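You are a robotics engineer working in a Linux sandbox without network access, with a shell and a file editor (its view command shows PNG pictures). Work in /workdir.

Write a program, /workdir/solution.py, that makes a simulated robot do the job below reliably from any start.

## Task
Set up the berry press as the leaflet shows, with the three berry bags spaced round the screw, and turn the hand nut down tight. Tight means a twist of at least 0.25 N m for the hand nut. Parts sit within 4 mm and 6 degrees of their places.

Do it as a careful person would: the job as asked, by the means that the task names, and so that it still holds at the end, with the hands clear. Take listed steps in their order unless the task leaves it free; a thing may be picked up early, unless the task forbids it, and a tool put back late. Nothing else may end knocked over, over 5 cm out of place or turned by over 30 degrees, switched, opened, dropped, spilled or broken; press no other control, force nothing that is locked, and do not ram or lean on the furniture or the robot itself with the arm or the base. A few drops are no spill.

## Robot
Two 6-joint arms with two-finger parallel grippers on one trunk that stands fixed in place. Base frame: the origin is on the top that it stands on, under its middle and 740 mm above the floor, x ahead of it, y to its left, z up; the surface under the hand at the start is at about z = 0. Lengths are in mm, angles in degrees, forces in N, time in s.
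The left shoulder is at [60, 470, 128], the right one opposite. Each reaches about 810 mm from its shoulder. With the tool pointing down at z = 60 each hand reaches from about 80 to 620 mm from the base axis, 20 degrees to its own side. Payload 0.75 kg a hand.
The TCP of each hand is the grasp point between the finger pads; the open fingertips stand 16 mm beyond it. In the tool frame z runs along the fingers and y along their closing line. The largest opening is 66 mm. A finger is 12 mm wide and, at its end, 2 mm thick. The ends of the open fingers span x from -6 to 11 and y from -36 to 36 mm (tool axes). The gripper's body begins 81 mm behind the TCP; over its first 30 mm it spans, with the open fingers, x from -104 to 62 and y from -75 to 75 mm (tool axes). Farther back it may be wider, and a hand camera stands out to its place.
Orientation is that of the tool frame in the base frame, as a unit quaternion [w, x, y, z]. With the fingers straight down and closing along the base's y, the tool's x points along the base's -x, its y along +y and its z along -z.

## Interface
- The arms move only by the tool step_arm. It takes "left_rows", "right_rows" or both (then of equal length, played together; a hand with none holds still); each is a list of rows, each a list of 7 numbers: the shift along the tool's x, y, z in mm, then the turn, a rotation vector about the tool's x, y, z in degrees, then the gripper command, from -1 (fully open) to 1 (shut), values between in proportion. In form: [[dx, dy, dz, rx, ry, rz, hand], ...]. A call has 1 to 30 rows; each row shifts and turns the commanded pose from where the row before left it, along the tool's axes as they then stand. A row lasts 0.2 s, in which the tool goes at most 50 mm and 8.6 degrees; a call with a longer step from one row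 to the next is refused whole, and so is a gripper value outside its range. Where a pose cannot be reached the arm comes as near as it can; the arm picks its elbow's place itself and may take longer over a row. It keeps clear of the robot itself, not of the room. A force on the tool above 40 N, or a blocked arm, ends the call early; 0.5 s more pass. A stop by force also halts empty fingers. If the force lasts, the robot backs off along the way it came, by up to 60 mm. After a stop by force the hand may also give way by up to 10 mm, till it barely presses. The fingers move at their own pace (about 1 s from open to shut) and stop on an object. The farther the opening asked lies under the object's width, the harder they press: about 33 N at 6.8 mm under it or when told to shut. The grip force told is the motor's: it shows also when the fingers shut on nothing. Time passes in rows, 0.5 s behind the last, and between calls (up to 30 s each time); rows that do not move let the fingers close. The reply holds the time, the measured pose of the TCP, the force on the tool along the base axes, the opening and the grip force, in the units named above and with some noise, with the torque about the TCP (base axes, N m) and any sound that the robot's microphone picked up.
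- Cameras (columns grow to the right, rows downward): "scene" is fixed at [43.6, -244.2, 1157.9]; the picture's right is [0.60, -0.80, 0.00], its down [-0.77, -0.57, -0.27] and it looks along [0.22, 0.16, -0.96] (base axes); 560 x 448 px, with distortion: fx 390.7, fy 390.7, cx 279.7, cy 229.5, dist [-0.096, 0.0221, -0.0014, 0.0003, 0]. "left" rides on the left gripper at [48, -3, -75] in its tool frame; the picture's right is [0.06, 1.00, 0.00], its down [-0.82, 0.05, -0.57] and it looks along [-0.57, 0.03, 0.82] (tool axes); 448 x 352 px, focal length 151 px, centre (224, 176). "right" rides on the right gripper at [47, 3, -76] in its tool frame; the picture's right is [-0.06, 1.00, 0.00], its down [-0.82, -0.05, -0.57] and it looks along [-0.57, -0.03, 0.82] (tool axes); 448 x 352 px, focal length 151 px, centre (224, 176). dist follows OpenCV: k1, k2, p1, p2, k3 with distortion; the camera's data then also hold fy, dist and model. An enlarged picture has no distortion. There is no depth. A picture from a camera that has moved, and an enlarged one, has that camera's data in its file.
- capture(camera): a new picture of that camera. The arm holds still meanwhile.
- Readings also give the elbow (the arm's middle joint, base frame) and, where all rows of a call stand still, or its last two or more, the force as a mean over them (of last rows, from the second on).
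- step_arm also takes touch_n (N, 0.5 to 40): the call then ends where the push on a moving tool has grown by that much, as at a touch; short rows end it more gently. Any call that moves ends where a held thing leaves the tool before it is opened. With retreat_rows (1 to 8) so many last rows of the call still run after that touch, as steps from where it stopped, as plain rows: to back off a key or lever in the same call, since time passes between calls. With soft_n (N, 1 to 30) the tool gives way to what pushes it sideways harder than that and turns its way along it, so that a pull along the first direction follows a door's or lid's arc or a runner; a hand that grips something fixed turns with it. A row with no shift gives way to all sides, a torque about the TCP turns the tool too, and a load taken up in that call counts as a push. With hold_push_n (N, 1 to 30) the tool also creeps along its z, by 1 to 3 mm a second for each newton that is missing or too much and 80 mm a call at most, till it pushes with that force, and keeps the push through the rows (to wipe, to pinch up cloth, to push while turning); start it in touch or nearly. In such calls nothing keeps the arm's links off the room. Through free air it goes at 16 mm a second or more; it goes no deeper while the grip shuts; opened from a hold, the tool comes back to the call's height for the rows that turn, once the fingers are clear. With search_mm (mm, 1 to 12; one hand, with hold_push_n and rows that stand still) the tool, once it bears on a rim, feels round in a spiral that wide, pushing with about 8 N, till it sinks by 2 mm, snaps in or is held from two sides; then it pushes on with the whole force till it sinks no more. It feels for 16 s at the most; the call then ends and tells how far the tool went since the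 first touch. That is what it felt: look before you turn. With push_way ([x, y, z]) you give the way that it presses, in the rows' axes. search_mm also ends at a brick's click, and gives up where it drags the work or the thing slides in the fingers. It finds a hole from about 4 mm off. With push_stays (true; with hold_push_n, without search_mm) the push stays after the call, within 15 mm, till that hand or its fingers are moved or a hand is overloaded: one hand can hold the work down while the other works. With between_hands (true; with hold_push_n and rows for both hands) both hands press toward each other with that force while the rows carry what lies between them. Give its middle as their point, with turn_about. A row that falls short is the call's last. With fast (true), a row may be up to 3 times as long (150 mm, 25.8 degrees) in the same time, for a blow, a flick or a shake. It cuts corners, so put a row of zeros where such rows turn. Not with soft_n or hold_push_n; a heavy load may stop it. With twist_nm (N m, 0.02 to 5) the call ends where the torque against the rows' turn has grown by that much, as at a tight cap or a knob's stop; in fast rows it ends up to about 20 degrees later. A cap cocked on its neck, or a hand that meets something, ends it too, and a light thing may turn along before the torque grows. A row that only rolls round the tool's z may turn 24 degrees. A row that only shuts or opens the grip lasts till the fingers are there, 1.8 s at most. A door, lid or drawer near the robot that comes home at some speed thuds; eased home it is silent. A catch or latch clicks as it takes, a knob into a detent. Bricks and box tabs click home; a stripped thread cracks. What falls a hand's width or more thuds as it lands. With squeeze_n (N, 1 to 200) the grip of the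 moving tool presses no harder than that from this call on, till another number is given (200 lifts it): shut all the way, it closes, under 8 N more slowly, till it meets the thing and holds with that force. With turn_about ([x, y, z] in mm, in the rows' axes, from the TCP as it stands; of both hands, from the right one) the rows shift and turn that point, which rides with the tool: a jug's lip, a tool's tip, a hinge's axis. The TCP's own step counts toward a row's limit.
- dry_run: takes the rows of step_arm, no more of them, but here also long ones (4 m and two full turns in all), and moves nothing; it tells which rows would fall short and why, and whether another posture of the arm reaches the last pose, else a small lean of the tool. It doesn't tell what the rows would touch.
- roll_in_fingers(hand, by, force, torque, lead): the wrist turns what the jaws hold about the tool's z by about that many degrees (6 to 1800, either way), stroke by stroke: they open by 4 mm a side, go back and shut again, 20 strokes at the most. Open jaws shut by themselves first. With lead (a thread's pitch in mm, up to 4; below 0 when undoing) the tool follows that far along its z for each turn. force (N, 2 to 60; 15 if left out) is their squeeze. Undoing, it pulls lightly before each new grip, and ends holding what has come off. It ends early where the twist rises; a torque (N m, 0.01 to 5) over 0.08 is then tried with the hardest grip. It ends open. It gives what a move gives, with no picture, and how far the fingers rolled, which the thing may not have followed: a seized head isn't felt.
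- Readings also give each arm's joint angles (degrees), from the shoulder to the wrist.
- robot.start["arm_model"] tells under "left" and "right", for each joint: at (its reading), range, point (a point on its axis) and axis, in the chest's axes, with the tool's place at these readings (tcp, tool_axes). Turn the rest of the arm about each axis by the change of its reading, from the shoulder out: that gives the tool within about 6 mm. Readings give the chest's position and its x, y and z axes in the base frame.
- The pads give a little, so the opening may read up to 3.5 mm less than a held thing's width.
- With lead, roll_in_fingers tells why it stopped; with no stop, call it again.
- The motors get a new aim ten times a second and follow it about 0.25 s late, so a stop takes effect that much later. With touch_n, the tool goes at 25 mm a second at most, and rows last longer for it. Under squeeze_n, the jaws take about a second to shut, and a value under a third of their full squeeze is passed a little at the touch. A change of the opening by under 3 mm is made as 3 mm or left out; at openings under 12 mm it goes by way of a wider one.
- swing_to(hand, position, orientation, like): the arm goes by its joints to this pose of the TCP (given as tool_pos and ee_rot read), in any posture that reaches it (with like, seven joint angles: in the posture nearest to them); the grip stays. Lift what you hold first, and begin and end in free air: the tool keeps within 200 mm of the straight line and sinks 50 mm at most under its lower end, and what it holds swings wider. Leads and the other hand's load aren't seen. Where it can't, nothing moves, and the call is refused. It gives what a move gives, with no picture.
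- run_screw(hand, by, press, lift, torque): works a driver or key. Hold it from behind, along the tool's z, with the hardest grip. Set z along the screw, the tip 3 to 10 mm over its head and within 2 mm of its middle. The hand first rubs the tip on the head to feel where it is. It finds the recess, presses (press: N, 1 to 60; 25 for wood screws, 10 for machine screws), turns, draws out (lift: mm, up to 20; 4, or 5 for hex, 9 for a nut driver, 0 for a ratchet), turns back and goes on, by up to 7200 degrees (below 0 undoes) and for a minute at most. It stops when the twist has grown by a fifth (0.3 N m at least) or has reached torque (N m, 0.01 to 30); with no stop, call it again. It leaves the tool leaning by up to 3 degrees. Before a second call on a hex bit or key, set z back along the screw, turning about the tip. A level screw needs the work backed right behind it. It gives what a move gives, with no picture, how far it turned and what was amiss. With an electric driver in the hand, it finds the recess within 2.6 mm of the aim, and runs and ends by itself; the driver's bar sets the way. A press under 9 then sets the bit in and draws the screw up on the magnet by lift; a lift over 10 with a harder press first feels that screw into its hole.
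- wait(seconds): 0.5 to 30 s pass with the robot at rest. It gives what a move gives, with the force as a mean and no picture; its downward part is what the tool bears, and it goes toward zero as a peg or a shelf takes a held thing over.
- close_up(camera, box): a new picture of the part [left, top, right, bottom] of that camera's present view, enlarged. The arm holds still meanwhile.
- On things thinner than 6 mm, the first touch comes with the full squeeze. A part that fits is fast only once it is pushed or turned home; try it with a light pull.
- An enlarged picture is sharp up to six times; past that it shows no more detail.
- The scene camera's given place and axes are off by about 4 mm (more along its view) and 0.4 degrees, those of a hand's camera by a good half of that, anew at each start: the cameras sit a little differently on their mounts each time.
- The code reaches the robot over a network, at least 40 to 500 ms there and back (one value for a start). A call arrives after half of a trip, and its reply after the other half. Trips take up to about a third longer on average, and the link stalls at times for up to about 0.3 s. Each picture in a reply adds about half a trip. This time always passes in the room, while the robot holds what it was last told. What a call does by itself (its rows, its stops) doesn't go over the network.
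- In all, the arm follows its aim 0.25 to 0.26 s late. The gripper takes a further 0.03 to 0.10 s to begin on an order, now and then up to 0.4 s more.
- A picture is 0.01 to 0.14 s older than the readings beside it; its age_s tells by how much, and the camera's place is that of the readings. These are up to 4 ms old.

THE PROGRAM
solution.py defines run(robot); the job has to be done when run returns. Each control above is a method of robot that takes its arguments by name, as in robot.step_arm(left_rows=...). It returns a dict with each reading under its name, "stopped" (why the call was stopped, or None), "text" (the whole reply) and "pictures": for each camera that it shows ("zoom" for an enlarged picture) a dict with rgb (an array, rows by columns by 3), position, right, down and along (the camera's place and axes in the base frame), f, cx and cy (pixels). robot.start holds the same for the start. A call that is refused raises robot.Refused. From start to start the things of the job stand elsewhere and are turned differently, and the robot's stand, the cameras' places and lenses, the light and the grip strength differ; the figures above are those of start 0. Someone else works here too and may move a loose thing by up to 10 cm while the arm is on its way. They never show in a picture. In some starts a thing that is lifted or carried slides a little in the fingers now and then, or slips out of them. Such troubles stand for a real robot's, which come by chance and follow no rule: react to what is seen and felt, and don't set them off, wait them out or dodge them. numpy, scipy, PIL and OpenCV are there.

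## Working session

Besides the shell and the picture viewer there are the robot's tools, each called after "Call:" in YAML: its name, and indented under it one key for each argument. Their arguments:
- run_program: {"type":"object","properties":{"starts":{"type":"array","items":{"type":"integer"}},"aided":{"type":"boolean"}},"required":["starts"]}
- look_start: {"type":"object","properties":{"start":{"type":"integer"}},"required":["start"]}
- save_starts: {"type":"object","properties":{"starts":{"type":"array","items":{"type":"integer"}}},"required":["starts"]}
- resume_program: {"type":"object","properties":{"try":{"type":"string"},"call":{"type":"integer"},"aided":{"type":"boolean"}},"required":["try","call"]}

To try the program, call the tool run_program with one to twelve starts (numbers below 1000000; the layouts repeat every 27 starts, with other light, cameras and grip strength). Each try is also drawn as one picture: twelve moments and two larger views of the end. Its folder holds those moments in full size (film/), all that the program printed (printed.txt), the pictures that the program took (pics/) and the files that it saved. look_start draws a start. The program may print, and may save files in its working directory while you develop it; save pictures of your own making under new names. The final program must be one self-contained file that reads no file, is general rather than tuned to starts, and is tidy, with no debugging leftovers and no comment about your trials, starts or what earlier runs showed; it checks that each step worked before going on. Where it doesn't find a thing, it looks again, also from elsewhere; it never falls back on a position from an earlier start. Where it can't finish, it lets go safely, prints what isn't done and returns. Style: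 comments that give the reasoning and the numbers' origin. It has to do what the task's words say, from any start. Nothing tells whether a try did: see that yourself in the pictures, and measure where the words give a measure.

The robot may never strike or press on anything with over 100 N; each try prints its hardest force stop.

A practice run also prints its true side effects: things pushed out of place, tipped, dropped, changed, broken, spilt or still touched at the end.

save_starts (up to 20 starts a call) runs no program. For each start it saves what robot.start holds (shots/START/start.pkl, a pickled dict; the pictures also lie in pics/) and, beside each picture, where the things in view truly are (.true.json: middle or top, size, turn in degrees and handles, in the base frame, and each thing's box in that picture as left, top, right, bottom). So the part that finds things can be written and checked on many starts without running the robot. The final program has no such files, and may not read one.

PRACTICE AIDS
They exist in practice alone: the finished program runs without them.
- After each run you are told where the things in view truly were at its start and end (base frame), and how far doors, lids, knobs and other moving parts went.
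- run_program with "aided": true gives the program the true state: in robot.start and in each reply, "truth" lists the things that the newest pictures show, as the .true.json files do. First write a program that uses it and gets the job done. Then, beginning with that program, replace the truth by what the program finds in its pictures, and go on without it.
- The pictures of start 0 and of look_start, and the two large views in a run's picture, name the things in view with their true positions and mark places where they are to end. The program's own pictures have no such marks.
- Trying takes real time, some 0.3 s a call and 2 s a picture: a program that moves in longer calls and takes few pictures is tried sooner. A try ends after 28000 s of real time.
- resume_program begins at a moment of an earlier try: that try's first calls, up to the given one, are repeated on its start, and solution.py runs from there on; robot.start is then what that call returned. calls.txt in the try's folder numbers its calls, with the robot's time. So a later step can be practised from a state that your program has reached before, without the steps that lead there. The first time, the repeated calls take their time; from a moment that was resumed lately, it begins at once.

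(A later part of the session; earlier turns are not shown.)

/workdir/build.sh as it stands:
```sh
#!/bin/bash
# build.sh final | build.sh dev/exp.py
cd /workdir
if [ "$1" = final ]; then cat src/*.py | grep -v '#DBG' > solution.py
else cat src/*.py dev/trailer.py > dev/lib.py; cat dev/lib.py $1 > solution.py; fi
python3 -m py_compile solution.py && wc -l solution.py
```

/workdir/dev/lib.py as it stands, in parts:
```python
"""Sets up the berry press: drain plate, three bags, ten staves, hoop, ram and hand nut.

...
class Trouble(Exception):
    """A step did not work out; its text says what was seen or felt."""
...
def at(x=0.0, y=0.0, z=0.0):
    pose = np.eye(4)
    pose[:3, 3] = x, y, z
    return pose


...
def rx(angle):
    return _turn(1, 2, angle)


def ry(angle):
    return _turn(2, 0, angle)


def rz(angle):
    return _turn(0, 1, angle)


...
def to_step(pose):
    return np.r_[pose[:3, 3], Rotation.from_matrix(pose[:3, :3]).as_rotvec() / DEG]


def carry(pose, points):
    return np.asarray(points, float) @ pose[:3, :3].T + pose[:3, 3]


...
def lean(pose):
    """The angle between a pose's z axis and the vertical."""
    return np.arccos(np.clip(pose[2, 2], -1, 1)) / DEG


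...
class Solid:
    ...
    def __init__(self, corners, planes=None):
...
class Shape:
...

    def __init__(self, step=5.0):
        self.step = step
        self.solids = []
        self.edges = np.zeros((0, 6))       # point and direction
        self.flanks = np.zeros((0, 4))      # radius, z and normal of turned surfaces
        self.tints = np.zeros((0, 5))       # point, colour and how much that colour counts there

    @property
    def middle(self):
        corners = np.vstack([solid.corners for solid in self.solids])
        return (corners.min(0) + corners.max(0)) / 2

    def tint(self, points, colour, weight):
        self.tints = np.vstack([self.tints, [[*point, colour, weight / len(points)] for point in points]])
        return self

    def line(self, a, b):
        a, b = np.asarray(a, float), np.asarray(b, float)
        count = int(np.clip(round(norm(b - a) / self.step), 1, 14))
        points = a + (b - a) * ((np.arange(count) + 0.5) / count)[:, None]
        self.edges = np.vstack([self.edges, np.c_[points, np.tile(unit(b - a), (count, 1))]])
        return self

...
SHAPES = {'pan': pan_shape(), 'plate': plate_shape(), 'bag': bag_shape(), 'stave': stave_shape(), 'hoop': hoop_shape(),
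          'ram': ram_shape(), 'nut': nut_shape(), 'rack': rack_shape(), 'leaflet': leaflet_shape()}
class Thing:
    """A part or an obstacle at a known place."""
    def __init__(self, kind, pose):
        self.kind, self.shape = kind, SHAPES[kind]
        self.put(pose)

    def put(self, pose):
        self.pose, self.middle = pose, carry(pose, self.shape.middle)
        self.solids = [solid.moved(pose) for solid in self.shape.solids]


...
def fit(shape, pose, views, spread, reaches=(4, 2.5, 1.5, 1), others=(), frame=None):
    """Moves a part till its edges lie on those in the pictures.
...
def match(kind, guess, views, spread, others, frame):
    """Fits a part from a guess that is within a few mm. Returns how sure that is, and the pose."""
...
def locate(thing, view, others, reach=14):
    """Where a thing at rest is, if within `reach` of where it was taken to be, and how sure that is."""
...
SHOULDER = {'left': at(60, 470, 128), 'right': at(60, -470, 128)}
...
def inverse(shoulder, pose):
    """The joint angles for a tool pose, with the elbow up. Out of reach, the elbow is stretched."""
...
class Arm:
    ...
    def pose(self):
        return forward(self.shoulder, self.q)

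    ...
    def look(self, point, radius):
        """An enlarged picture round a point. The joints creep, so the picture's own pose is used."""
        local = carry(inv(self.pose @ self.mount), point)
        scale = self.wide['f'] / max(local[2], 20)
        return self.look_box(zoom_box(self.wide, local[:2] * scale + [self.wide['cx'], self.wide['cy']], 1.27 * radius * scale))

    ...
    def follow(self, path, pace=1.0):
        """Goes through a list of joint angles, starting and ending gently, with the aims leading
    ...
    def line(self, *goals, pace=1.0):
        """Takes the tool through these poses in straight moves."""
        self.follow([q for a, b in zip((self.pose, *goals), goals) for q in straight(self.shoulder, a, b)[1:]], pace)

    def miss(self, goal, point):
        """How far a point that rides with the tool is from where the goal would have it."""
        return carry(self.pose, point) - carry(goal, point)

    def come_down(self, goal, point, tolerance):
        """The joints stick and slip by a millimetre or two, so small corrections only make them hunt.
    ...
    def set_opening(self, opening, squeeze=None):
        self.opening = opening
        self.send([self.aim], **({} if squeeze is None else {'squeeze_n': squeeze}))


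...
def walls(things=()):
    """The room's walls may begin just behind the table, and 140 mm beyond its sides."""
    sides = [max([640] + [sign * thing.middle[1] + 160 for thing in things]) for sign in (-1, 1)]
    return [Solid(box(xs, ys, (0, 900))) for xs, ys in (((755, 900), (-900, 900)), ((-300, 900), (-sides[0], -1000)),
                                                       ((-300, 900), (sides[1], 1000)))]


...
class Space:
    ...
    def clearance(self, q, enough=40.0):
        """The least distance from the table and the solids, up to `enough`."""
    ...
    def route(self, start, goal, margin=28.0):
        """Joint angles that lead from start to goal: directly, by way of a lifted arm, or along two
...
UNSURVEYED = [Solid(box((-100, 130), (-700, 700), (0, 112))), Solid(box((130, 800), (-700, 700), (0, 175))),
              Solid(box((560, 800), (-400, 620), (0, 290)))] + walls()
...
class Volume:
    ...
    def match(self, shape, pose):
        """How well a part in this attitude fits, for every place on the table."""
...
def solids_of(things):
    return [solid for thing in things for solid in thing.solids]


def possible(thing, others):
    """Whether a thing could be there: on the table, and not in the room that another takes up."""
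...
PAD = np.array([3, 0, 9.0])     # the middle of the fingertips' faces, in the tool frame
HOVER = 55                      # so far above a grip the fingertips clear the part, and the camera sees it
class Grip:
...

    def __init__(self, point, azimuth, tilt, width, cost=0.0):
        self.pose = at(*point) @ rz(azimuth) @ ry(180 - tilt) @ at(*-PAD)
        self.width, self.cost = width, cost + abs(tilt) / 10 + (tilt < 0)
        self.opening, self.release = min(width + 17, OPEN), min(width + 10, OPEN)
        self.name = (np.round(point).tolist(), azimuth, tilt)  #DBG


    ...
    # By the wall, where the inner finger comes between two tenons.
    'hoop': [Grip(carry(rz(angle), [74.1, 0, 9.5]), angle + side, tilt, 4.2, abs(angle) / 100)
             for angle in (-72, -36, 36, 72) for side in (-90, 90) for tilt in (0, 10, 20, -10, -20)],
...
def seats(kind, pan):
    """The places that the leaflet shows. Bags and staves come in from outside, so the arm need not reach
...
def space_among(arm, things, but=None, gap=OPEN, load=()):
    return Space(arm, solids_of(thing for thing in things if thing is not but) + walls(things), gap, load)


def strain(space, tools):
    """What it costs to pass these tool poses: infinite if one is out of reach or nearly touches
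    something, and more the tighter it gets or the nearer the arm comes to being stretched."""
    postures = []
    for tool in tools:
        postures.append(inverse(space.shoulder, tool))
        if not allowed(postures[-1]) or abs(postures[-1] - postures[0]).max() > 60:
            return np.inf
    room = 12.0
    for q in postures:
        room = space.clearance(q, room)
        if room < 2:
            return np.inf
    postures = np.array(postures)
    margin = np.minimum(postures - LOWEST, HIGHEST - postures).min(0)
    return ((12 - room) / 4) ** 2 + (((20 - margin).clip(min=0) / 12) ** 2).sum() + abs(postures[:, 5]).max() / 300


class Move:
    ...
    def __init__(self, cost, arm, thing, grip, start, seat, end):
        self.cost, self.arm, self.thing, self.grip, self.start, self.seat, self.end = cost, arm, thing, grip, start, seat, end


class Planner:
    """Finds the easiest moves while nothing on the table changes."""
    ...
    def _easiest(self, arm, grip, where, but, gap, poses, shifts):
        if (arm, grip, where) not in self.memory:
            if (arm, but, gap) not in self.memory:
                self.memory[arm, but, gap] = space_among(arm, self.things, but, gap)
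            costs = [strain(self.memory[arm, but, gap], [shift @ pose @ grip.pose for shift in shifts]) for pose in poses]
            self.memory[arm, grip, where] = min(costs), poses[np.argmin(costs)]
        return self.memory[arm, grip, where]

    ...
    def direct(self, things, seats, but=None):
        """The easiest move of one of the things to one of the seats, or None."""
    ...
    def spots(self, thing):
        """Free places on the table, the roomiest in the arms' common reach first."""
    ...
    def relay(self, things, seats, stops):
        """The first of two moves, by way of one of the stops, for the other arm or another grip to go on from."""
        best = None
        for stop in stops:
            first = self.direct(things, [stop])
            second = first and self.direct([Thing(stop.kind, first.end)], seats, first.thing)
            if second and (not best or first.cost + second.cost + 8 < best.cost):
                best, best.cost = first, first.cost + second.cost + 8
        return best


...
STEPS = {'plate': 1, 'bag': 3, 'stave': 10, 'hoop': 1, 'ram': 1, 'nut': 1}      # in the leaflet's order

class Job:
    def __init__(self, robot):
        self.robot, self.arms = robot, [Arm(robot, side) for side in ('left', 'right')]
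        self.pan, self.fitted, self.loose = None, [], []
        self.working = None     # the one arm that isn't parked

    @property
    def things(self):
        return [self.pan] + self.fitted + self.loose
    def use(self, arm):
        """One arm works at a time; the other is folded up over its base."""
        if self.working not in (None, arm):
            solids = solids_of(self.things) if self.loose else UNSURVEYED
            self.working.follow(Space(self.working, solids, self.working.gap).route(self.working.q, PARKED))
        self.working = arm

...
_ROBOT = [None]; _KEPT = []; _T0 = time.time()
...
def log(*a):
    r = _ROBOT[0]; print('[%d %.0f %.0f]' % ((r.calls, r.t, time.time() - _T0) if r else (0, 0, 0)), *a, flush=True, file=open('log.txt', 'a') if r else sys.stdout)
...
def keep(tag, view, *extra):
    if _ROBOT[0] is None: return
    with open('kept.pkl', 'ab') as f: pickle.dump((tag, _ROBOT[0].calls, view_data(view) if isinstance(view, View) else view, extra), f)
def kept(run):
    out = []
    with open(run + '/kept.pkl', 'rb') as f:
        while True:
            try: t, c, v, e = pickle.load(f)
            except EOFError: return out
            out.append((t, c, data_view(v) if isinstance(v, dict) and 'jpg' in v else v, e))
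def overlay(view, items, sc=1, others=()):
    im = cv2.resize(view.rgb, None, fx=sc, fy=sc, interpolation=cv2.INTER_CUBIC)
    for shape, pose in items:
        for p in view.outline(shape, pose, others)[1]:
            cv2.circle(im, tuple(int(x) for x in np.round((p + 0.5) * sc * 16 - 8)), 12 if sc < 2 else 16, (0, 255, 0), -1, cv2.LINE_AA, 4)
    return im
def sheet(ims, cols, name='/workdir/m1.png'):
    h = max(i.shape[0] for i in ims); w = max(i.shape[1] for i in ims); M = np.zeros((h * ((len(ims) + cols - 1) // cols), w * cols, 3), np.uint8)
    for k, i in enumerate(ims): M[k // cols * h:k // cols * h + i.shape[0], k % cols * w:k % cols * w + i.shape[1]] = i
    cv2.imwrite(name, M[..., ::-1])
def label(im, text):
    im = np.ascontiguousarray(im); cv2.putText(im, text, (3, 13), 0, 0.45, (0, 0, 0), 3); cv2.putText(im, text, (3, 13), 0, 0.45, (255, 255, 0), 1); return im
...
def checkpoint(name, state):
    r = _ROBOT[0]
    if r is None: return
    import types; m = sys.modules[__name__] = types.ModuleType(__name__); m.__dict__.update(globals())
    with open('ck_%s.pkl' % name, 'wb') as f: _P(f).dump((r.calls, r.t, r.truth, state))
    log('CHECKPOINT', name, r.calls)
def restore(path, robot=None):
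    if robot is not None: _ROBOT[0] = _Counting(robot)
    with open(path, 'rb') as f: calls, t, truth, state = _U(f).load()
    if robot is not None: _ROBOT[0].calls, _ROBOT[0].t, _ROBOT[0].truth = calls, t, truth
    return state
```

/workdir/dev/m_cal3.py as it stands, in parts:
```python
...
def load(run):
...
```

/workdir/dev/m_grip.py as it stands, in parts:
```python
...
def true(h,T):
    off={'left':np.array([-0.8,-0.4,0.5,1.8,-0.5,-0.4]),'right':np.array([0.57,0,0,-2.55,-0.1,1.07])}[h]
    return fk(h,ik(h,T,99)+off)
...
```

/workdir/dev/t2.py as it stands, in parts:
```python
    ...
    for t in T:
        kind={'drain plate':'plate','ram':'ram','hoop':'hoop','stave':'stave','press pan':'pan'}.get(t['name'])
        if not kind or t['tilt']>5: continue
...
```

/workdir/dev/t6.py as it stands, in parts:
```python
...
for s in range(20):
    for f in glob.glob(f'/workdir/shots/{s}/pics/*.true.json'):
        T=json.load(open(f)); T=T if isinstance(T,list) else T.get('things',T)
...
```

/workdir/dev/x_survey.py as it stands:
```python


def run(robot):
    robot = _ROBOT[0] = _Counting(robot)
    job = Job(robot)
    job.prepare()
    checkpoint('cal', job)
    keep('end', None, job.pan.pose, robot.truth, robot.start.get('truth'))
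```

```bash
cd /workdir; python3 - <<'E'
p='src/h_plan.py'; s=open(p).read()
s+='''
    def choose(self, things, passing, seats):
        """The next move for a step. Fallen staves go first, as they need much room beside their
        socket; then the hardest seat is served, while its neighbours are still empty."""
        things = [thing for thing in things if possible(Thing(thing.kind, at(z=8) @ thing.pose), set(self.things) - {thing})]
        fallen = [thing for thing in things if lean(thing.pose) > 5]
        moves = [self.direct(things, [seat]) for seat in seats]
        hard, easy = ([seat for seat, move in zip(seats, moves) if (move is None) == none] for none in (True, False))
        move = hard and self.direct(passing, hard)
        move = move or (fallen and self.direct(fallen, seats))
        if not move and hard and easy and seats[0].kind == 'stave':
            move = self.relay(things, hard, easy)
        if not move and hard and things:
            move = self.relay(things, hard, self.spots(things[0])[:12])
        return move or max((move for move in moves if move), key=lambda move: move.cost, default=None)
'''
s=s.replace("""                best, best.cost = first, first.cost + second.cost + 8
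""","""                best, first.cost, first.passing = first, first.cost + second.cost, True
""").replace("first.cost + second.cost + 8 < best.cost","first.cost + second.cost < best.cost")
s=s.replace("""self.cost, self.arm, self.thing, self.grip, self.start, self.seat, self.end = cost, arm, thing, grip, start, seat, end
""","""self.cost, self.arm, self.thing, self.grip = cost, arm, thing, grip
        self.start, self.seat, self.end = start, seat, end
        self.passing = False        # whether the thing is to go on from that seat
""")
open(p,'w').write(s)
E
./build.sh dev/x_survey.py; cd dev; cat > t_plan.py <<'E'
from lib import *
import glob,json,sys
arms=restore('../runs/023_start1/ck_cal.pkl').arms
for a in arms: a.shoulder=SHOULDER[a.side]
def layout(s):
    T=[]
    for f in glob.glob(f'/workdir/shots/{s}/pics/*.true.json')+glob.glob(f'/workdir/shots/{s+27}/pics/*.true.json'):
        J=json.load(open(f)); J=J if isinstance(J,list) else J.get('things',J)
        T+=[t for t in J if all(norm(np.subtract(t['centre'],u['centre']))>8 for u in T)]
    p=[t for t in T if t['name']=='press pan'][0]; pan=Thing('pan',at(*p['centre'][:2])@rz(p['yaw']-90)@at(-10)); loose=[]
    for t in T:
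        k={'drain plate':'plate','berry bag':'bag'}.get(t['name'],t['name'])
        if k not in STEPS: continue
        if t['tilt']>5: loose.append(Thing(k,at(*t['centre'])@rz(t['yaw'])@(rx(90) if 15<t['centre'][2]<18 else ry(t['tilt']))@at(z=-54)))
        else: loose.append(Thing(k,at(*t['centre'][:2])@rz(t['yaw'])))
    x,y=pan.pose[:2,3]
    for k,c in (('leaflet',[at(x+215,y+150),at(x+160,y+110),at(x+250,y+150)]),('rack',[at(x+30,y+270),at(x-30,y+253),at(x+70,y+253)]),('ram',[at(x+150,y-190),at(x+200,y-120),at(x+40,y-200)]),('nut',[at(x-170,y-100),at(x-60,y-175),at(x+10,y-175)])):
        if any(t.kind==k for t in loose): continue
        for q in c:
            if possible(Thing(k,q),loose+[pan]): loose.append(Thing(k,q)); break
    return pan,loose
for s in sys.argv[1:]:
    if '_' in s: job=restore('../runs/%s/ck_cal.pkl'%s); pan,loose=job.pan,job.loose
    else: pan,loose=layout(int(s))
    fitted=[]; out=[]; t0=time.time(); worst=0
    for kind in STEPS:
        free=seats(kind,pan.pose); allseats=list(free); passing=[]; out.append('|'+kind[:2])
        while free:
            things=[t for t in loose if t.kind==kind]
            if not things and not passing: out.append('none'); break
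            t1=time.time(); m=Planner(arms,[pan]+fitted+loose).choose(things,passing,free); worst=max(worst,time.time()-t1)
            if not m or len(out)>60: out.append('FAIL%s'%[allseats.index(x) for x in free]); break
            out.append('%s%s%s%d:%.0f%s'%(m.arm.side[0],allseats.index(m.seat) if m.seat.in_press else 'T','n' if m.grip.width==33 else 't',m.grip.name[2],m.cost,'>'*m.passing))
            if m.thing in passing: passing.remove(m.thing); fitted.remove(m.thing); loose.append(m.thing); free.append(m.thing.seat)
            m.thing.put(m.end); m.thing.seat=m.seat
            if m.seat.in_press:
                loose.remove(m.thing); fitted.append(m.thing); free.remove(m.seat)
                if m.passing: passing.append(m.thing)
    print(s,pan.pose[:2,3].round(),*out,'%.0f/%.0fs'%(time.time()-t0,worst),flush=True)
E
timeout 550 python3 t_plan.py 023_start1 023_start29 0 3 4 5 6 > /tmp/a.txt & timeout 550 python3 t_plan.py 023_start34 8 9 10 11 12 13 > /tmp/b.txt; wait; cat /tmp/a.txt /tmp/b.txt
```

```text
1392 solution.py
023_start1 [352.   3.] |pl r0t35:13 |ba lTt0:2> l2t20:2 lTt0:2> r1t20:2 l0t20:2 |st l5t30:3 r3t10:3 r4t20:4 l2t30:4 l0t0:3 l7t0:3 l6t10:3 l1t10:2 l9t0:1 l8t0:1 |ho FAIL[0] |ra r0t20:2 |nu l0t21:3 10/3s
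023_start29 [394.  26.] |pl r0t35:12 |ba l1t20:3 l2t20:2 r0t60:10 |st l7n45:9 l5n45:6 l3t20:6 l8t0:2> r1t10:2 l8t0:9> r0t10:5 l8t0:9> r2t30:8 l9t20:2 l4t10:2 l6t0:2 FAIL[8] |ho FAIL[0] |ra r0t30:3 |nu l0t21:4 5/1s
0 [297. -88.] |pl r0t35:13 |ba r1t30:3 l2t20:2 l0t20:2 |st l0t10:5 r3t20:5 r4t30:9 l5t45:5 r2t30:4 l1t20:6 l6t20:4 l7t10:4 l9t0:2 l8t0:2 |ho FAIL[0] |ra r0t0:0 |nu r0t0:1 4/1s
3 [335.  84.] |pl r0t35:13 |ba r1t45:5 l2t20:2 l0t20:3 |st l3t20:6 l4t30:5 l0t0:3 l7t0:3 l6t0:1 l5t0:1 l2t0:1 l1t0:1 l8t0:1 l9t0:1 |ho FAIL[0] |ra r0t30:4 |nu l0t0:1 6/3s
4 [327.  -5.] |pl r0t35:13 |ba l2t20:2 r1t20:2 l0t20:3 |st r3t10:3 l4t75:13 l2t30:5 l0t0:3 l5t20:3 l7t0:3 l6t0:3 l1t10:2 l9t0:1 l8t0:1 |ho FAIL[0] |ra r0t10:2 |nu r0t14:3 5/2s
5 [345.  16.] |pl r0t35:13 |ba l2t20:2 r0t20:2 lTt0:2> r1t20:2 |st l9t0:4> r4t10:4 l1t10:4> r3t0:3 l2t30:4 l0t0:3 l5t20:3 l7t0:3 l6t0:2 l1t10:2 l9t0:1 l8t0:1 |ho FAIL[0] |ra r0t20:2 |nu l0t14:3 8/2s
6 [340.   0.] |pl r0t35:13 |ba r1t-30:5 l2t20:2 l0t20:3 |st l9t0:3> r4t10:3 l9t0:4> r3t10:4 l2t30:4 l5t30:4 l0t0:3 l7t0:3 l6t10:3 l1t10:3 l9t0:1 lTn45:7> l8t0:1 |ho FAIL[0] |ra r0t20:2 |nu l0t14:3 6/1s
023_start34 [289. -47.] |pl r0t35:13 |ba l2t20:2 r0t20:2 r1t60:12 |st r3n45:6 r4t20:5 r2t45:5 l0t10:4 l5t30:4 l1t20:3 l7t0:3 l9n90:22 l6t10:3 l8t0:1 |ho FAIL[0] |ra r0t0:0 |nu none 5/2s
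8 [293.  46.] |pl r0t35:13 |ba l2t20:2 r1t45:5 l0t20:2 |st l7n60:13 l3t60:12 l4t30:4 l0t0:3 l2t10:1 l6t0:1 l5t0:1 l1t0:1 l9t0:1 l8t0:1 |ho FAIL[0] |ra r0t20:2 |nu l0t0:1 6/3s
9 [360.  -4.] |pl r0t35:13 |ba r1t20:2 l0t20:2 l2t20:3 |st l5t30:3 r0t0:3 r3t30:6 l9t0:2> r2t10:2 l9t0:3> r4t10:3 l1t20:3 l7t0:3 l6t10:3 l9t0:1 l8t0:1 |ho FAIL[0] |ra r0t20:2 |nu l0t21:4 5/1s
10 [ 340. -100.] |pl r0t35:13 |ba l2t20:3 r1t20:2 r0t20:2 |st l7t20:5 r0t10:5 r4t45:8 l9t20:4> r5t0:1 r3t45:10 l9t20:4> r1t0:1 l9t20:4> r8t0:1 l9t20:5> r2t0:1 l6t30:9 l9t-20:7 |ho FAIL[0] |ra r0t0:0 |nu r0t0:1 7/2s
11 [340.   0.] |pl r0t35:13 |ba r1t20:2 l2t20:2 l0t20:3 |st l7n60:14 r3n45:6 r4t20:7 l2t30:4 l5t20:4 l0t0:3 l6t10:3 l1t10:4 l9t0:0 l8t20:6 |ho FAIL[0] |ra r0t20:2 |nu l0t14:3 4/1s
12 [340. 100.] |pl r0t35:12 |ba l1t10:6 l2t20:3 l0t20:3 |st l3t10:5 l4t20:3 l0t0:3 l7t0:3 l6t0:1 l5t0:1 l2t0:1 l1t0:1 l8t0:1 lTt90:13> l9t0:1 |ho FAIL[0] |ra r0t40:4 |nu l0t0:1 6/3s
13 [340. 100.] |pl r0t35:13 |ba r1t20:3 l2t20:2 l0t20:3 |st l0n90:16 l3t10:5 l4t20:3 l7t0:3 l6t0:1 l5t0:1 l2t0:1 l1t0:1 l8t0:1 l9t0:1 |ho FAIL[0] |ra r0t40:4 |nu l0t0:1 6/3s
```

```bash
cd /workdir; python3 - <<'E'
p='src/h_plan.py'; s=open(p).read()
s=s.replace("def strain(space, tools):","def strain(space, tools, least):").replace("if room < 2:","if room < least:")
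s=s.replace("[shift @ pose @ grip.pose for shift in shifts]) for pose in poses]","[shift @ pose @ grip.pose for shift in shifts], grip.room) for pose in poses]")
s=s.replace("def __init__(self, point, azimuth, tilt, width, cost=0.0):","def __init__(self, point, azimuth, tilt, width, cost=0.0, room=2.0):")
s=s.replace("self.width, self.cost = width, cost + abs(tilt) / 10 + (tilt < 0)","self.width, self.cost, self.room = width, cost + abs(tilt) / 10 + (tilt < 0), room")
s=s.replace("[74.1, 0, 9.5]), angle + side, tilt, 4.2, abs(angle) / 100)","[74.1, 0, 11.5]), angle + side, tilt, 4.2, room=-0.5)")
open(p,'w').write(s)

p='src/i_job.py'; s=open(p).read()
s=s.replace("""        self.working = None     # the one arm that isn't parked
""","""        self.working = None     # the one arm that isn't parked
        self.held = None        # the thing in its hand, and `self.hold` its pose in the tool frame
""")
s=s.replace("solids = solids_of(self.things) if self.loose else UNSURVEYED","solids = solids_of(self.things) + walls(self.things) if self.loose else UNSURVEYED")
s+='''
    # ------------------------------------------------------------ moving one part

    def others(self, thing):
        return solids_of(other for other in self.things if other is not thing)

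    def travel(self, tool):
        """Takes the working arm, and what it holds, round all else to a pose."""
        arm, load = self.working, ()
        if self.held:
            load = carry(self.hold, np.vstack([self.held.shape.edges[::4, :3], *(solid.corners[::3] for solid in self.held.shape.solids)]))
        space = space_among(arm, self.things, self.held, max(arm.gap, arm.opening), load)
        arm.follow(space.route(arm.q, inverse(arm.shoulder, tool)), 0.8 if self.held else 1.0)

    def rise(self, least, most):
        """Lifts the tool straight up, as far between these heights as the arm's reach allows."""
        arm = self.working
        space = space_among(arm, self.things, self.held, arm.gap)
        need, height = min(8, space.clearance(arm.q) - 1), least
        while height < most and space.free(inverse(arm.shoulder, at(z=height + 10) @ arm.pose), need):
            height += 10
        arm.line(at(z=height) @ arm.pose, pace=0.45)

    def take(self, move):
        arm, thing, grip = move.arm, move.thing, move.grip
        self.use(arm)
        arm.opening = grip.opening
        thing.put(move.start)
        self.travel(at(z=HOVER) @ thing.pose @ grip.pose)
        view = arm.look(thing.middle, thing.shape.radius + 14)
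        sureness, pose = locate(thing, view, self.others(thing))
        log('  located %.2f' % sureness, to_step(inv(thing.pose) @ pose)); keep('locate', view, thing.kind, pose)  #DBG
        if sureness < 0.5:
            raise Trouble(f'the {thing.kind} is not where it was')
        thing.put(pose)
        tool = pose @ grip.pose
        arm.line(at(z=HOVER - 10) @ tool, at(z=12) @ tool, pace=0.45)
        arm.come_down(tool, PAD, 2.0)
        arm.set_opening(0, SQUEEZE.get(thing.kind, 200))
        log('  gap', arm.gap, arm.reply[arm.side + '_finger_force'], arm.miss(tool, PAD))  #DBG
        if not grip.width - 5 < arm.gap < grip.width + 3:
            raise Trouble(f'the fingers shut to {arm.gap:.0f} mm on the {thing.kind}')
        self.held, self.hold = thing, inv(grip.pose)
        self.rise(HOVER - 10, 125)

    def look_at_load(self):
        """The part may sit askew in the fingers or have slid in them. The jaws fix only its place
        along their closing line, so shifts in the plane between them and swings about that line are tried."""
        arm, thing = self.working, self.held
        view = arm.look(carry(arm.pose @ self.hold, thing.shape.middle), thing.shape.radius + 10)
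        pad, spread = view.tool @ at(*PAD), [3, 0.7, 3, 3 if thing.kind == 'hoop' else 1, 4, 1]
        best = match(thing.kind, view.tool @ self.hold, [view], spread, (), pad)
        log('  in hand %.2f' % best[0], to_step(inv(pad) @ best[1] @ inv(self.hold) @ at(*PAD))); keep('hand', view, thing.kind, best[1])  #DBG
        if best[0] < 0.4:
            raise Trouble(f'the {thing.kind} has slipped in the fingers')
        self.hold = inv(view.tool) @ best[1]

    def look_at_pan(self, point):
        """How the pan is shifted against what the readings say, seen from here."""
        arm = self.working
        self.held.put(arm.pose @ self.hold)
        view = arm.look(point, 75)
        pose, share, count = fit(SHAPES['pan'], self.pan.pose, [view], [2, 2, 2, 0.3, 0.3, 0.3], (3, 2, 1, 0.8), self.others(self.pan), at(*point))
        shift = pose @ inv(self.pan.pose)
        log('  pan %.2f %d' % (share, count), to_step(at(*-point) @ shift @ at(*point))); keep('pan', view, 'pan', pose)  #DBG
        return shift if share > 0.5 and count > 40 else np.eye(4)

    def put(self, move):
        arm, thing, seat, end = move.arm, move.thing, move.seat, move.end
        self.travel(seat.ways[0] @ end @ inv(self.hold))
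        if len(seat.ways) > 1:
            arm.line(*(way @ end @ inv(self.hold) for way in seat.ways[1:]), pace=0.4)
        self.look_at_load()
        if seat.in_press:
            end = self.look_at_pan(carry(end, [0, 0, min(seat.depth, 20)])) @ end
        tool, foot = end @ inv(self.hold), self.hold[:3, 3]
        for attempt in range(6):
            shift = arm.come_down(at(z=seat.depth + 5) @ tool, foot, 1.0)
            if seat.depth < 9:
                break
            arm.line(shift @ at(z=seat.depth - 8) @ tool, pace=0.15)
            log('  entry', arm.miss(at(z=seat.depth) @ tool, foot), arm.reply[arm.side + '_wrist_force'])  #DBG
            if arm.miss(at(z=seat.depth) @ tool, foot)[2] < -4:
                break
            arm.line(at(z=seat.depth + 14) @ tool, pace=0.25)
            self.look_at_load()
            tool, foot = end @ inv(self.hold), self.hold[:3, 3]
        else:
            raise Trouble(f'the {thing.kind} does not go in')
        arm.line(shift @ at(z=-2) @ tool, pace=0.2)
        log('  seated', arm.miss(tool, foot), arm.reply[arm.side + '_wrist_force'])  #DBG
        arm.set_opening(move.grip.release)
        self.held = None
        thing.put(end)
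        arm.line(at(z=HOVER) @ arm.pose, pace=0.4)
        view = arm.look(thing.middle, thing.shape.radius + 14)
        sureness, pose = locate(thing, view, self.others(thing), 8)
        log('  placed %.2f' % sureness, to_step(inv(end) @ pose)); keep('placed', view, thing.kind, pose)  #DBG

    def fit_parts(self, kind):
        if kind not in self.seats:
            self.seats[kind] = seats(kind, self.pan.pose)
        while True:
            taken = [thing.seat for thing in self.fitted]
            free = [seat for seat in self.seats[kind] if seat not in taken]
            if not free:
                return
            move = Planner(self.arms, self.things).choose([thing for thing in self.loose if thing.kind == kind],
                                                          [thing for thing in self.fitted if thing.passing], free)
            if not move:
                raise Trouble(f'no arm can bring a {kind} to its place')
            thing = move.thing
            log('MOVE', kind, thing.middle.round(), move.arm.side, move.grip.name, self.seats[kind].index(move.seat) if move.seat.in_press else move.end[:3, 3], '%.1f' % move.cost, move.passing)  #DBG
            self.take(move)
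            if thing in self.fitted:
                self.fitted.remove(thing)
                self.loose.append(thing)
            self.put(move)
            thing.seat, thing.passing = move.seat, move.passing
            if move.seat.in_press:
                self.loose.remove(thing)
                self.fitted.append(thing)
            checkpoint('%02d' % len(self.fitted), self)  #DBG
'''
s=s.replace("self.pan, self.fitted, self.loose = None, [], []","self.pan, self.fitted, self.loose, self.seats = None, [], [], {}")
s=s.replace("class Job:","SQUEEZE = {'bag': 4}        # N; berries bruise from about 7 N on\n\n\nclass Job:").replace("order\n\n\nSQUEEZE","order\nSQUEEZE")
open(p,'w').write(s)
p='src/b_shapes.py'; s=open(p).read()
s=s.replace('''    def tint(self, points, colour, weight):''','''    @property
    def radius(self):
        return norm(np.vstack([solid.corners for solid in self.solids]) - self.middle, axis=1).max()

    def tint(self, points, colour, weight):''')
s=s.replace("        self.kind, self.shape = kind, SHAPES[kind]\n","        self.kind, self.shape = kind, SHAPES[kind]\n        self.seat, self.passing = None, False\n")
open(p,'w').write(s)
E
cat > dev/mk.sh <<'E'
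#!/bin/bash
# mk.sh RUN CK 'code' : builds a solution that resumes from a checkpoint
cd /workdir
cat > dev/x_tmp.py <<EOF


def run(robot):
    job = restore('/workdir/runs/$1/ck_$2.pkl', robot); robot = _ROBOT[0]
    for k, v in Job(robot).__dict__.items(): job.__dict__.setdefault(k, v)
    for t in job.things: t.shape = SHAPES[t.kind]; t.__dict__.setdefault('seat', None); t.__dict__.setdefault('passing', False)
    $3
EOF
./build.sh dev/x_tmp.py; grep "CHECKPOINT $2" runs/$1/log.txt
E
chmod +x dev/mk.sh; dev/mk.sh 023_start1 cal "job.fit_parts('plate'); job.fit_parts('bag')"
cat > dev/show.py <<'E'
from lib import *
import sys
run=sys.argv[1]; tags=sys.argv[2].split(','); sl=eval('slice(%s)'%sys.argv[3]) if len(sys.argv)>3 else slice(None); sc=float(sys.argv[4]) if len(sys.argv)>4 else 0.6
K=[k for k in kept('../runs/'+run) if k[0] in tags][sl]
sheet([label(cv2.resize(overlay(v,[(SHAPES[e[0]],e[1])],2),None,fx=sc/2,fy=sc/2,interpolation=cv2.INTER_AREA),'%s %d'%(t,c)) for t,c,v,e in K],int(1100/448/sc))
E
```

```text
1521 solution.py
[151 162 161] CHECKPOINT cal 151
```

Call:
resume_program:
  try: "023_start1"
  call: 151
  aided: true

```text
start 1: the program crashed; ended at 162 s after 0 calls; force stops 0; side effects: none; picture: runs/024_start1/film.png
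truly, at the start (base frame, mm): press pan middle [339.0, 1.0, 85.0], turned -90.0 degrees; drain plate middle [453.0, -380.0, 10.0], turned -4.0 degrees; berry bag middle [462.0, 475.0, 25.0], turned 123.0 degrees; berry bag middle [258.0, 254.0, 25.0], turned -110.0 degrees; berry bag middle [73.0, 215.0, 25.0], turned -111.0 degrees; stave middle [376.0, 441.0, 54.0], turned 160.0 degrees; stave middle [168.0, 190.0, 54.0], turned -101.0 degrees; stave middle [489.0, 361.0, 54.0], turned -84.0 degrees; stave middle [166.0, 142.0, 54.0], turned -2.0 degrees; stave middle [140.0, 84.0, 54.0], turned -53.0 degrees; stave middle [239.0, 472.0, 54.0], turned -155.0 degrees; stave middle [136.0, 257.0, 54.0], turned 125.0 degrees; stave middle [469.0, 270.0, 54.0], turned 30.0 degrees; stave middle [249.0, 182.0, 54.0], turned 44.0 degrees; stave middle [69.0, 161.0, 54.0], turned -74.0 degrees; hoop middle [187.0, -246.0, 8.0], turned -137.0 degrees
truly, at the end (base frame, mm): press pan middle [339.0, 1.0, 85.0], turned -90.0 degrees; drain plate middle [453.0, -380.0, 10.0], turned -4.0 degrees; berry bag middle [462.0, 475.0, 25.0], turned 123.0 degrees; berry bag middle [258.0, 254.0, 25.0], turned -110.0 degrees; berry bag middle [73.0, 215.0, 25.0], turned -111.0 degrees; stave middle [376.0, 441.0, 54.0], turned 160.0 degrees; stave middle [168.0, 190.0, 54.0], turned -101.0 degrees; stave middle [489.0, 361.0, 54.0], turned -84.0 degrees; stave middle [166.0, 142.0, 54.0], turned -2.0 degrees; stave middle [140.0, 84.0, 54.0], turned -53.0 degrees; stave middle [239.0, 472.0, 54.0], turned -155.0 degrees; stave middle [136.0, 257.0, 54.0], turned 125.0 degrees; stave middle [469.0, 270.0, 54.0], turned 30.0 degrees; stave middle [249.0, 182.0, 54.0], turned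 44.0 degrees; stave middle [69.0, 161.0, 54.0], turned -74.0 degrees; hoop middle [187.0, -246.0, 8.0], turned -137.0 degrees
Traceback (most recent call last):
  File "solution.py", line 1519, in run
    for k, v in Job(robot).__dict__.items(): job.__dict__.setdefault(k, v)
                ~~~^^^^^^^
  File "solution.py", line 1276, in __init__
    self.robot, self.arms = robot, [Arm(robot, side) for side in ('left', 'right')]
                                    ~~~^^^^^^^^^^^^^
  File "solution.py", line 559, in __init__
    self.wide = robot.start['pictures'][side]
                ~~~~~~~~~~~~~~~~~~~~~~~^^^^^^
KeyError: 'left'
```

```bash
cd /workdir; sed 's/  */ /g' runs/024*/log.txt; cd dev; python3 show.py 024_start1 locate,hand,pan,placed 8
```

```text
sed: can't read runs/024*/log.txt: No such file or directory
Traceback (most recent call last):
  File "/workdir/dev/show.py", line 4, in <module>
    K=[k for k in kept('../runs/'+run) if k[0] in tags][sl]
                  ~~~~^^^^^^^^^^^^^^^^
  File "/workdir/dev/lib.py", line 1482, in kept
    with open(run + '/kept.pkl', 'rb') as f:
         ~~~~^^^^^^^^^^^^^^^^^^^^^^^^^
FileNotFoundError: [Errno 2] No such file or directory: '../runs/024_start1/kept.pkl'
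```

View /workdir/m1.png

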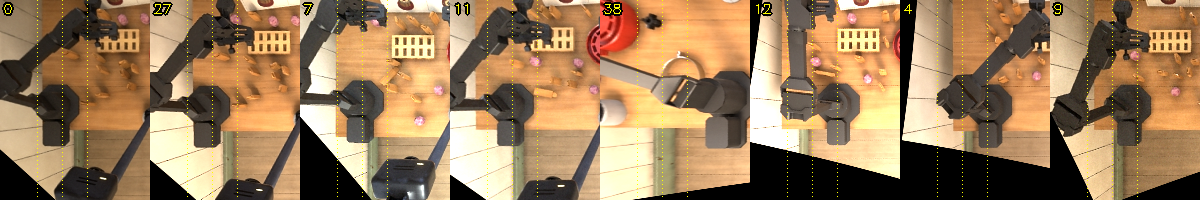

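```bash
cd /workdir; sed -i "s/for k, v in Job(robot).__dict__.items()/for k, v in dict(seats={}, held=None).items()/" dev/mk.sh; dev/mk.sh 023_start1 cal "job.fit_parts('plate'); job.fit_parts('bag')"
```

```text
1521 solution.py
[151 162 161] CHECKPOINT cal 151
```

Call:
resume_program:
  try: "023_start1"
  call: 151
  aided: true

```text
start 1: the program ran to its end; ended at 340 s after 109 calls; force stops 0; side effects: none; picture: runs/025_start1/film.png
truly, at the start (base frame, mm): press pan middle [339.0, 1.0, 85.0], turned -90.0 degrees; drain plate middle [453.0, -380.0, 10.0], turned -4.0 degrees; berry bag middle [462.0, 475.0, 25.0], turned 123.0 degrees; berry bag middle [258.0, 254.0, 25.0], turned -110.0 degrees; berry bag middle [73.0, 215.0, 25.0], turned -111.0 degrees; stave middle [376.0, 441.0, 54.0], turned 160.0 degrees; stave middle [168.0, 190.0, 54.0], turned -101.0 degrees; stave middle [489.0, 361.0, 54.0], turned -84.0 degrees; stave middle [166.0, 142.0, 54.0], turned -2.0 degrees; stave middle [140.0, 84.0, 54.0], turned -53.0 degrees; stave middle [239.0, 472.0, 54.0], turned -155.0 degrees; stave middle [136.0, 257.0, 54.0], turned 125.0 degrees; stave middle [469.0, 270.0, 54.0], turned 30.0 degrees; stave middle [249.0, 182.0, 54.0], turned 44.0 degrees; stave middle [69.0, 161.0, 54.0], turned -74.0 degrees; hoop middle [187.0, -246.0, 8.0], turned -137.0 degrees
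truly, at the end (base frame, mm): press pan middle [339.0, 1.0, 85.0], turned -90.0 degrees; drain plate middle [349.0, 1.0, 56.0], turned 10.0 degrees; berry bag middle [367.0, 31.0, 74.0], turned 4.0 degrees; berry bag middle [313.0, 0.0, 74.0], turned -49.0 degrees; berry bag middle [368.0, -31.0, 74.0], turned -65.0 degrees; stave middle [376.0, 441.0, 54.0], turned 160.0 degrees; stave middle [168.0, 190.0, 54.0], turned -101.0 degrees; stave middle [489.0, 361.0, 54.0], turned -84.0 degrees; stave middle [166.0, 142.0, 54.0], turned -2.0 degrees; stave middle [140.0, 84.0, 54.0], turned -53.0 degrees; stave middle [239.0, 472.0, 54.0], turned -155.0 degrees; stave middle [136.0, 257.0, 54.0], turned 125.0 degrees; stave middle [469.0, 270.0, 54.0], turned 30.0 degrees; stave middle [249.0, 182.0, 54.0], turned 44.0 degrees; stave middle [69.0, 161.0, 54.0], turned -74.0 degrees; hoop middle [187.0, -246.0, 8.0], turned -137.0 degrees
```

```bash
cd /workdir; sed 's/  */ /g' runs/025*/log.txt; cd dev; python3 show.py 025_start1 locate,hand,pan,placed 8
```

```text
[151 162 0] MOVE plate [ 459. -377. 10.] right ([0.0, 0.0, 14.0], 0, 35) 0 12.9 False
[154 168 4] located 0.91 [ 0.02 0.38 0.24 -0.02 -0.12 0.01]
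[156 170 6] miss [ 2.54 -1.37 1.95]
[157 172 7] miss [ 0.69 -0.59 1.52]
[158 173 8] gap 23.6 24.9 [ 0.46 -0.09 1.08]
[161 179 14] in hand 0.88 [-0.64 -0.86 1.06 -0.11 -0.03 0.08]
[162 179 15] pan 0.81 42 [-0.58 -0.03 0.22 -0.01 0.02 -0. ]
[163 180 16] miss [ 2.16 -0.6 -1.14]
[164 182 17] miss [-1.21 -0.79 -1.77]
[165 183 19] miss [-0.73 0.59 0.24]
[166 185 20] entry [-0.16 0.99 -5.55] [3.2, 3.3, 5.2]
[167 189 24] seated [-0.13 0.88 1.14] [2.5, 2.4, 5.5]
[170 191 26] placed 0.91 [-0.76 0.26 0.27 -0.01 -0.17 -0.01]
[170 191 26] CHECKPOINT 01 170
[170 191 29] MOVE bag [465. 476. 25.] left ([0, 0, 31], 0, 0) [160. 0. 0.] 2.2 True
[173 201 37] located 0.95 [-1.37 0.92 1.94 0.02 0.05 -0. ]
[175 204 39] miss [ 2.49 -0.81 0.21]
[176 205 40] miss [ 0.92 -0.66 -0.02]
[177 208 42] gap 40.6 5.3 [ 0.41 -0.51 -1.33]
[180 216 50] in hand 0.92 [ 2.66 -0.15 0.3 0.74 4. -0.05]
[181 218 51] miss [ 0.52 -2.22 -0.5 ]
[182 219 53] miss [-0.95 -0.79 -1.57]
[183 221 54] miss [ 1.84 0.2 -0.08]
[184 222 55] miss [-0.1 -0.26 -0.26]
[185 223 56] seated [ 0.15 -1.13 1.43] [1.2, -3.8, 3.8]
[188 226 58] placed 0.94 [ 3.18 -0.2 0.64 -0.05 -0.02 -0. ]
[188 226 58] CHECKPOINT 01 188
[188 226 59] MOVE bag [160. 0. 25.] left ([0, 0, 31], 0, 20) 2 2.3 False
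[190 229 61] located 0.95 [ 3.67 -1.83 0.39 0.11 -0.03 -0.01]
[192 231 63] miss [-0.69 -2.73 0.22]
[193 233 64] miss [ 0.87 -0.39 -0.69]
[194 235 65] gap 42.8 2.4 [ 1.11 0.65 -2.75]
[198 243 73] in hand 0.86 [ 0.95 -0.16 -2.48 -0.27 1.05 0.1 ]
[199 243 73] pan 0.87 125 [-0.05 0.92 0.13 0. -0.06 0.02]
[200 245 74] miss [ 0.71 -1.05 -2.08]
[201 246 75] miss [ 0.94 -0.23 -1.17]
[202 247 76] seated [ 0.85 -1.56 2.69] [6.8, -8.8, -0.1]
[205 250 78] placed 0.95 [ 2.06 0.58 1.54 0. -0.01 -0. ]
[205 250 78] CHECKPOINT 02 205
[205 250 81] MOVE bag [ 74. 214. 25.] left ([0, 0, 31], 0, 0) [160. 0. 0.] 2.2 True
[207 256 86] located 0.95 [-0.51 -0.26 0.37 -0.15 -0.01 0. ]
[209 259 88] miss [ 0.86 -3.15 2.03]
[210 261 89] miss [ 0.64 -0.71 0.55]
[211 263 90] gap 41.6 2.5 [ 0.55 -0.49 0.27]
[214 268 96] in hand 0.94 [ 0.48 -0.32 -1.24 -0.95 -0.77 -0.01]
[215 270 97] miss [ 1.12 -1.89 -2.05]
[216 272 99] miss [ 0.21 -0.83 -0.53]
[217 272 100] seated [-0.44 -0.79 2.08] [-1.1, 1.0, 4.5]
[220 276 102] placed 0.95 [ 2.22 -0.97 0.36 0.01 -0.17 -0. ]
[220 276 102] CHECKPOINT 02 220
[220 276 103] MOVE bag [160. 0. 25.] right ([0, 0, 31], 0, 20) 1 2.2 False
[223 285 110] located 0.95 [-1.34 1.21 0.05 0.03 0.16 0. ]
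[225 287 112] miss [-0.67 0.46 1.12]
[226 289 113] gap 41.6 2.6 [-0.16 -0.78 -1.89]
[230 297 120] in hand 0.93 [-2.74 -0.9 -1.93 -0.16 -0.15 0.06]
[231 297 121] pan 0.81 121 [-0.63 -0.06 0.1 0.05 -0.11 -0.02]
[232 298 122] miss [ 1.57 -1.29 -1.19]
[233 300 123] miss [ 0.91 -0.3 0.3 ]
[234 301 125] seated [0.98 0.48 0.52] [2.7, 2.5, 7.8]
[237 303 127] placed 0.95 [-1.26 -0.69 0.64 0.02 0.11 -0.02]
[237 303 127] CHECKPOINT 03 237
[237 303 128] MOVE bag [259. 255. 26.] left ([0, 0, 31], 0, 20) 0 2.4 False
[240 311 133] located 0.92 [-0.82 -0.04 0.45 -0.17 0.02 -0. ]
[242 313 134] miss [ 1.43 -2.39 2.12]
[243 315 135] miss [ 0.06 0.44 -0.15]
[244 317 137] gap 40.8 5.5 [ 0.55 0.19 -1.05]
[248 325 145] in hand 0.95 [-0.11 0.41 -0.29 -0.38 0.34 0.14]
[249 325 146] pan 0.85 133 [-0.5 0.46 0.23 -0.05 0.02 -0.01]
[250 327 147] miss [ 0.13 -2.23 2.43]
[251 328 148] miss [ 0.93 -0.04 -3.35]
[252 330 149] miss [ 1.31 -0.12 -1.06]
[253 331 151] miss [-1.52 -0.56 -1.1 ]
[254 333 152] miss [-0.76 -1.22 0.11]
[255 334 153] miss [ 1.82 0.89 -0.35]
[257 337 156] seated [-1.07 -0.74 2.11] [2.2, -2.6, 3.6]
[260 340 158] placed 0.95 [-0.2 -1.36 1.14 -0.02 0.12 -0.02]
[260 340 158] CHECKPOINT 04 260
```

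```bash
cd /workdir; dev/mk.sh 025_start1 04 "job.fit_parts('stave')"
```

```text
1521 solution.py
[260 340 158] CHECKPOINT 04 260
```

Call:
resume_program:
  try: "025_start1"
  call: 260
  aided: true

```text
start 1: the program crashed; ended at 499 s after 112 calls; force stops 0; side effects: bp stave7 is still touched; picture: runs/026_start1/film.png
truly, at the start (base frame, mm): press pan middle [339.0, 1.0, 85.0], turned -90.0 degrees; drain plate middle [453.0, -380.0, 10.0], turned -4.0 degrees; berry bag middle [462.0, 475.0, 25.0], turned 123.0 degrees; berry bag middle [258.0, 254.0, 25.0], turned -110.0 degrees; berry bag middle [73.0, 215.0, 25.0], turned -111.0 degrees; stave middle [376.0, 441.0, 54.0], turned 160.0 degrees; stave middle [168.0, 190.0, 54.0], turned -101.0 degrees; stave middle [489.0, 361.0, 54.0], turned -84.0 degrees; stave middle [166.0, 142.0, 54.0], turned -2.0 degrees; stave middle [140.0, 84.0, 54.0], turned -53.0 degrees; stave middle [239.0, 472.0, 54.0], turned -155.0 degrees; stave middle [136.0, 257.0, 54.0], turned 125.0 degrees; stave middle [469.0, 270.0, 54.0], turned 30.0 degrees; stave middle [249.0, 182.0, 54.0], turned 44.0 degrees; stave middle [69.0, 161.0, 54.0], turned -74.0 degrees; hoop middle [187.0, -246.0, 8.0], turned -137.0 degrees
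truly, at the end (base frame, mm): press pan middle [339.0, 1.0, 85.0], turned -90.0 degrees; drain plate middle [349.0, 1.0, 56.0], turned 10.0 degrees; berry bag middle [367.0, 31.0, 74.0], turned 4.0 degrees; berry bag middle [313.0, 0.0, 74.0], turned -49.0 degrees; berry bag middle [368.0, -31.0, 74.0], turned -65.0 degrees; stave middle [376.0, 441.0, 54.0], turned 160.0 degrees; stave middle [168.0, 190.0, 54.0], turned -101.0 degrees; stave middle [329.0, -62.0, 84.0], turned -108.0 degrees; stave middle [404.0, -38.0, 84.0], turned -36.0 degrees; stave middle [370.0, -62.0, 84.0], turned -72.0 degrees; stave middle [239.0, 472.0, 54.0], turned -155.0 degrees; stave middle [136.0, 257.0, 54.0], turned 125.0 degrees; stave middle [417.0, 0.0, 114.0], turned 0.0 degrees; stave middle [249.0, 182.0, 54.0], turned 44.0 degrees; stave middle [69.0, 161.0, 54.0], turned -74.0 degrees; hoop middle [187.0, -246.0, 8.0], turned -137.0 degrees
Traceback (most recent call last):
  File "solution.py", line 1521, in run
    job.fit_parts('stave')
    ~~~~~~~~~~~~~^^^^^^^^^
  File "solution.py", line 1445, in fit_parts
    self.put(move)
    ~~~~~~~~^^^^^^
  File "solution.py", line 1416, in put
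    raise Trouble(f'the {thing.kind} does not go in')
<run_path>.Trouble: the stave does not go in
```

```bash
cd /workdir; cat > dev/lg.py <<'E'
import sys,re,glob
f=glob.glob('/workdir/runs/%s*/log.txt'%sys.argv[1])[0]; out=''; n=0
for l in open(f):
    h,t=l.split('] ',1); t=re.sub(r'(\d\.\d)\d(?=[ \]])',r'\1',t.strip()) if 'miss' in t or 'entry' in t or 'seated' in t else t.strip()
    t=re.sub(r'\s+',' ',t).replace('[ ','[').replace(' ]',']')
    if t.startswith('miss'): n+=1; last=t; continue
    if n: out+=' %dx%s'%(n,last[4:]); n=0
    out+=('\n'+h+'] ' if not l.split('] ',1)[1].startswith(' ') and 'CHECK' not in t else ' | ')+t
print(out)
E
python3 dev/lg.py 026
```

```text
[260 340 140] MOVE stave [141. 84. 54.] right ([0, 0, 79], 90, 10) 3 3.3 False | located 0.91 [-0.66 -0.5 1.31 0.08 -0.09 -0.25] 1x [0.9 -0.4 -1.2] | gap 12.8 25.0 [0.59 -0.94 -3.63] | in hand 0.90 [-1.65 -0.88 -3.87 -0.02 -0.26 -0.] | pan 0.75 56 [-0.23 0.62 -0.66 0. -0.01 -0.06] 3x [-0.8 0.3 0.3] | entry [-0.3 0.7 -7.7] [2.2, 2.4, 3.1] | seated [-0.0 1.5 1.5] [3.7, 4.4, 13.9] | placed 0.93 [-0.21 -1. 1.4 -0.01 0.01 0.1] | CHECKPOINT 05 279
[279 370 170] MOVE stave [167. 143. 55.] right ([0, 0, 79], 90, 20) 4 4.0 False | located 0.87 [-0.87 -0.74 0.34 0.01 0. 0.36] 1x [1.0 -0.8 -1.2] | gap 13.0 25.1 [0.24 -1.35 -5.13] | in hand 0.70 [-2.58 -0.75 -1.01 -0.44 -1.04 -0.15] | pan 0.80 54 [-0.12 0.37 -0.53 -0.04 0.09 0.05] 3x [-0.3 -0.0 1.2] | entry [-0.6 0.7 -7.6] [2.0, 2.5, 4.2] | seated [-0.2 0.9 1.6] [2.3, 2.8, 4.5] | placed 0.89 [-0.14 -0.78 1.35 0.02 0.07 0.05] | CHECKPOINT 06 297
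[297 397 196] MOVE stave [488. 363. 55.] left ([0, 0, 79], 90, 30) 2 4.5 False | located 0.87 [-0.35 -0.6 -0.26 -0.06 -0.11 -0.02] 1x [1.2 -1.5 1.5] | gap 13.0 25.1 [0.7 -1.5 0.45] | in hand 0.90 [1.02 -0.11 0.44 -0.22 0.21 0.07] | pan 0.81 64 [-0.23 0.28 -0.45 0.11 0.02 -0.04] 6x [-0.6 0.6 -1.3] | entry [-0.6 0.3 -5.0] [4.4, -15.1, 0.9] | seated [-0.7 0.2 0.4] [3.2, -6.7, -1.5] | placed 0.91 [-0.66 -1.51 1.81 -0.01 -0.05 -0.03] | CHECKPOINT 07 319
[319 432 228] MOVE stave [469. 273. 56.] left ([0, 0, 79], 90, 30) 5 3.7 False | located 0.89 [-0.52 -0.95 -0.54 0.02 -0.1 -0.22] 1x [0.8 -1.5 0.8] | gap 12.8 25.5 [0.93 -1.38 -0.28] | in hand 0.86 [1.96 -0.07 -0.63 -0.33 0.24 -0.26] | pan 0.74 45 [0.13 0.51 -0.06 0.01 0.03 -0.02] 6x [1.1 0.7 -1.2] | entry [-0.3 -3.2 -0.3] [9.9, -10.5, 4.3] | in hand 0.85 [-0.05 -0.02 0.06 0.09 0.05 -0.04] 4x [-0.5 0.4 0.4] | entry [1.3 -0.1 -1.1] [11.0, -9.8, 2.7] | in hand 0.84 [-0.02 -0.03 0.03 0.09 0.06 0.02] 4x [-0.1 -0.2 -0.3] | entry [0.6 -0.3 -1.2] [9.9, -8.8, 3.5] | in hand 0.87 [0.06 -0. -0.15 0.02 0.05 0.01] 4x [0.3 0.6 -0.7] | entry [1.5 0.3 -1.5] [10.3, -10.2, 4.5] | in hand 0.85 [0.04 0.01 -0.08 0.02 0.04 -0.01] 3x [-0.0 -0.3 -2.3] | entry [1.6 0.0 -1.7] [9.9, -8.9, 4.8] | in hand 0.83 [0.07 0.05 -0.23 0.01 0.34 -0.18] 3x [-0.1 0.5 -2.4] | entry [2.2 -0.0 -1.0] [8.7, -8.5, 5.9] | in hand 0.88 [-0.1 -0.05 0.28 0.26 0.39 0.12]
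```

```bash
cd /workdir/dev; python3 - <<'E'
from lib import *
K=[k for k in kept('../runs/026_start1') if k[0] in ('hand','pan','placed')]
K=[K[i] for i in (6,8,9,10)]
job=restore('../runs/026_start1/ck_07.pkl')
sheet([label(overlay(v,[(SHAPES[e[0]],e[1])],1),'%s %d'%(t,c)) for t,c,v,e in K],2)
E
```

```text
(no output)
```

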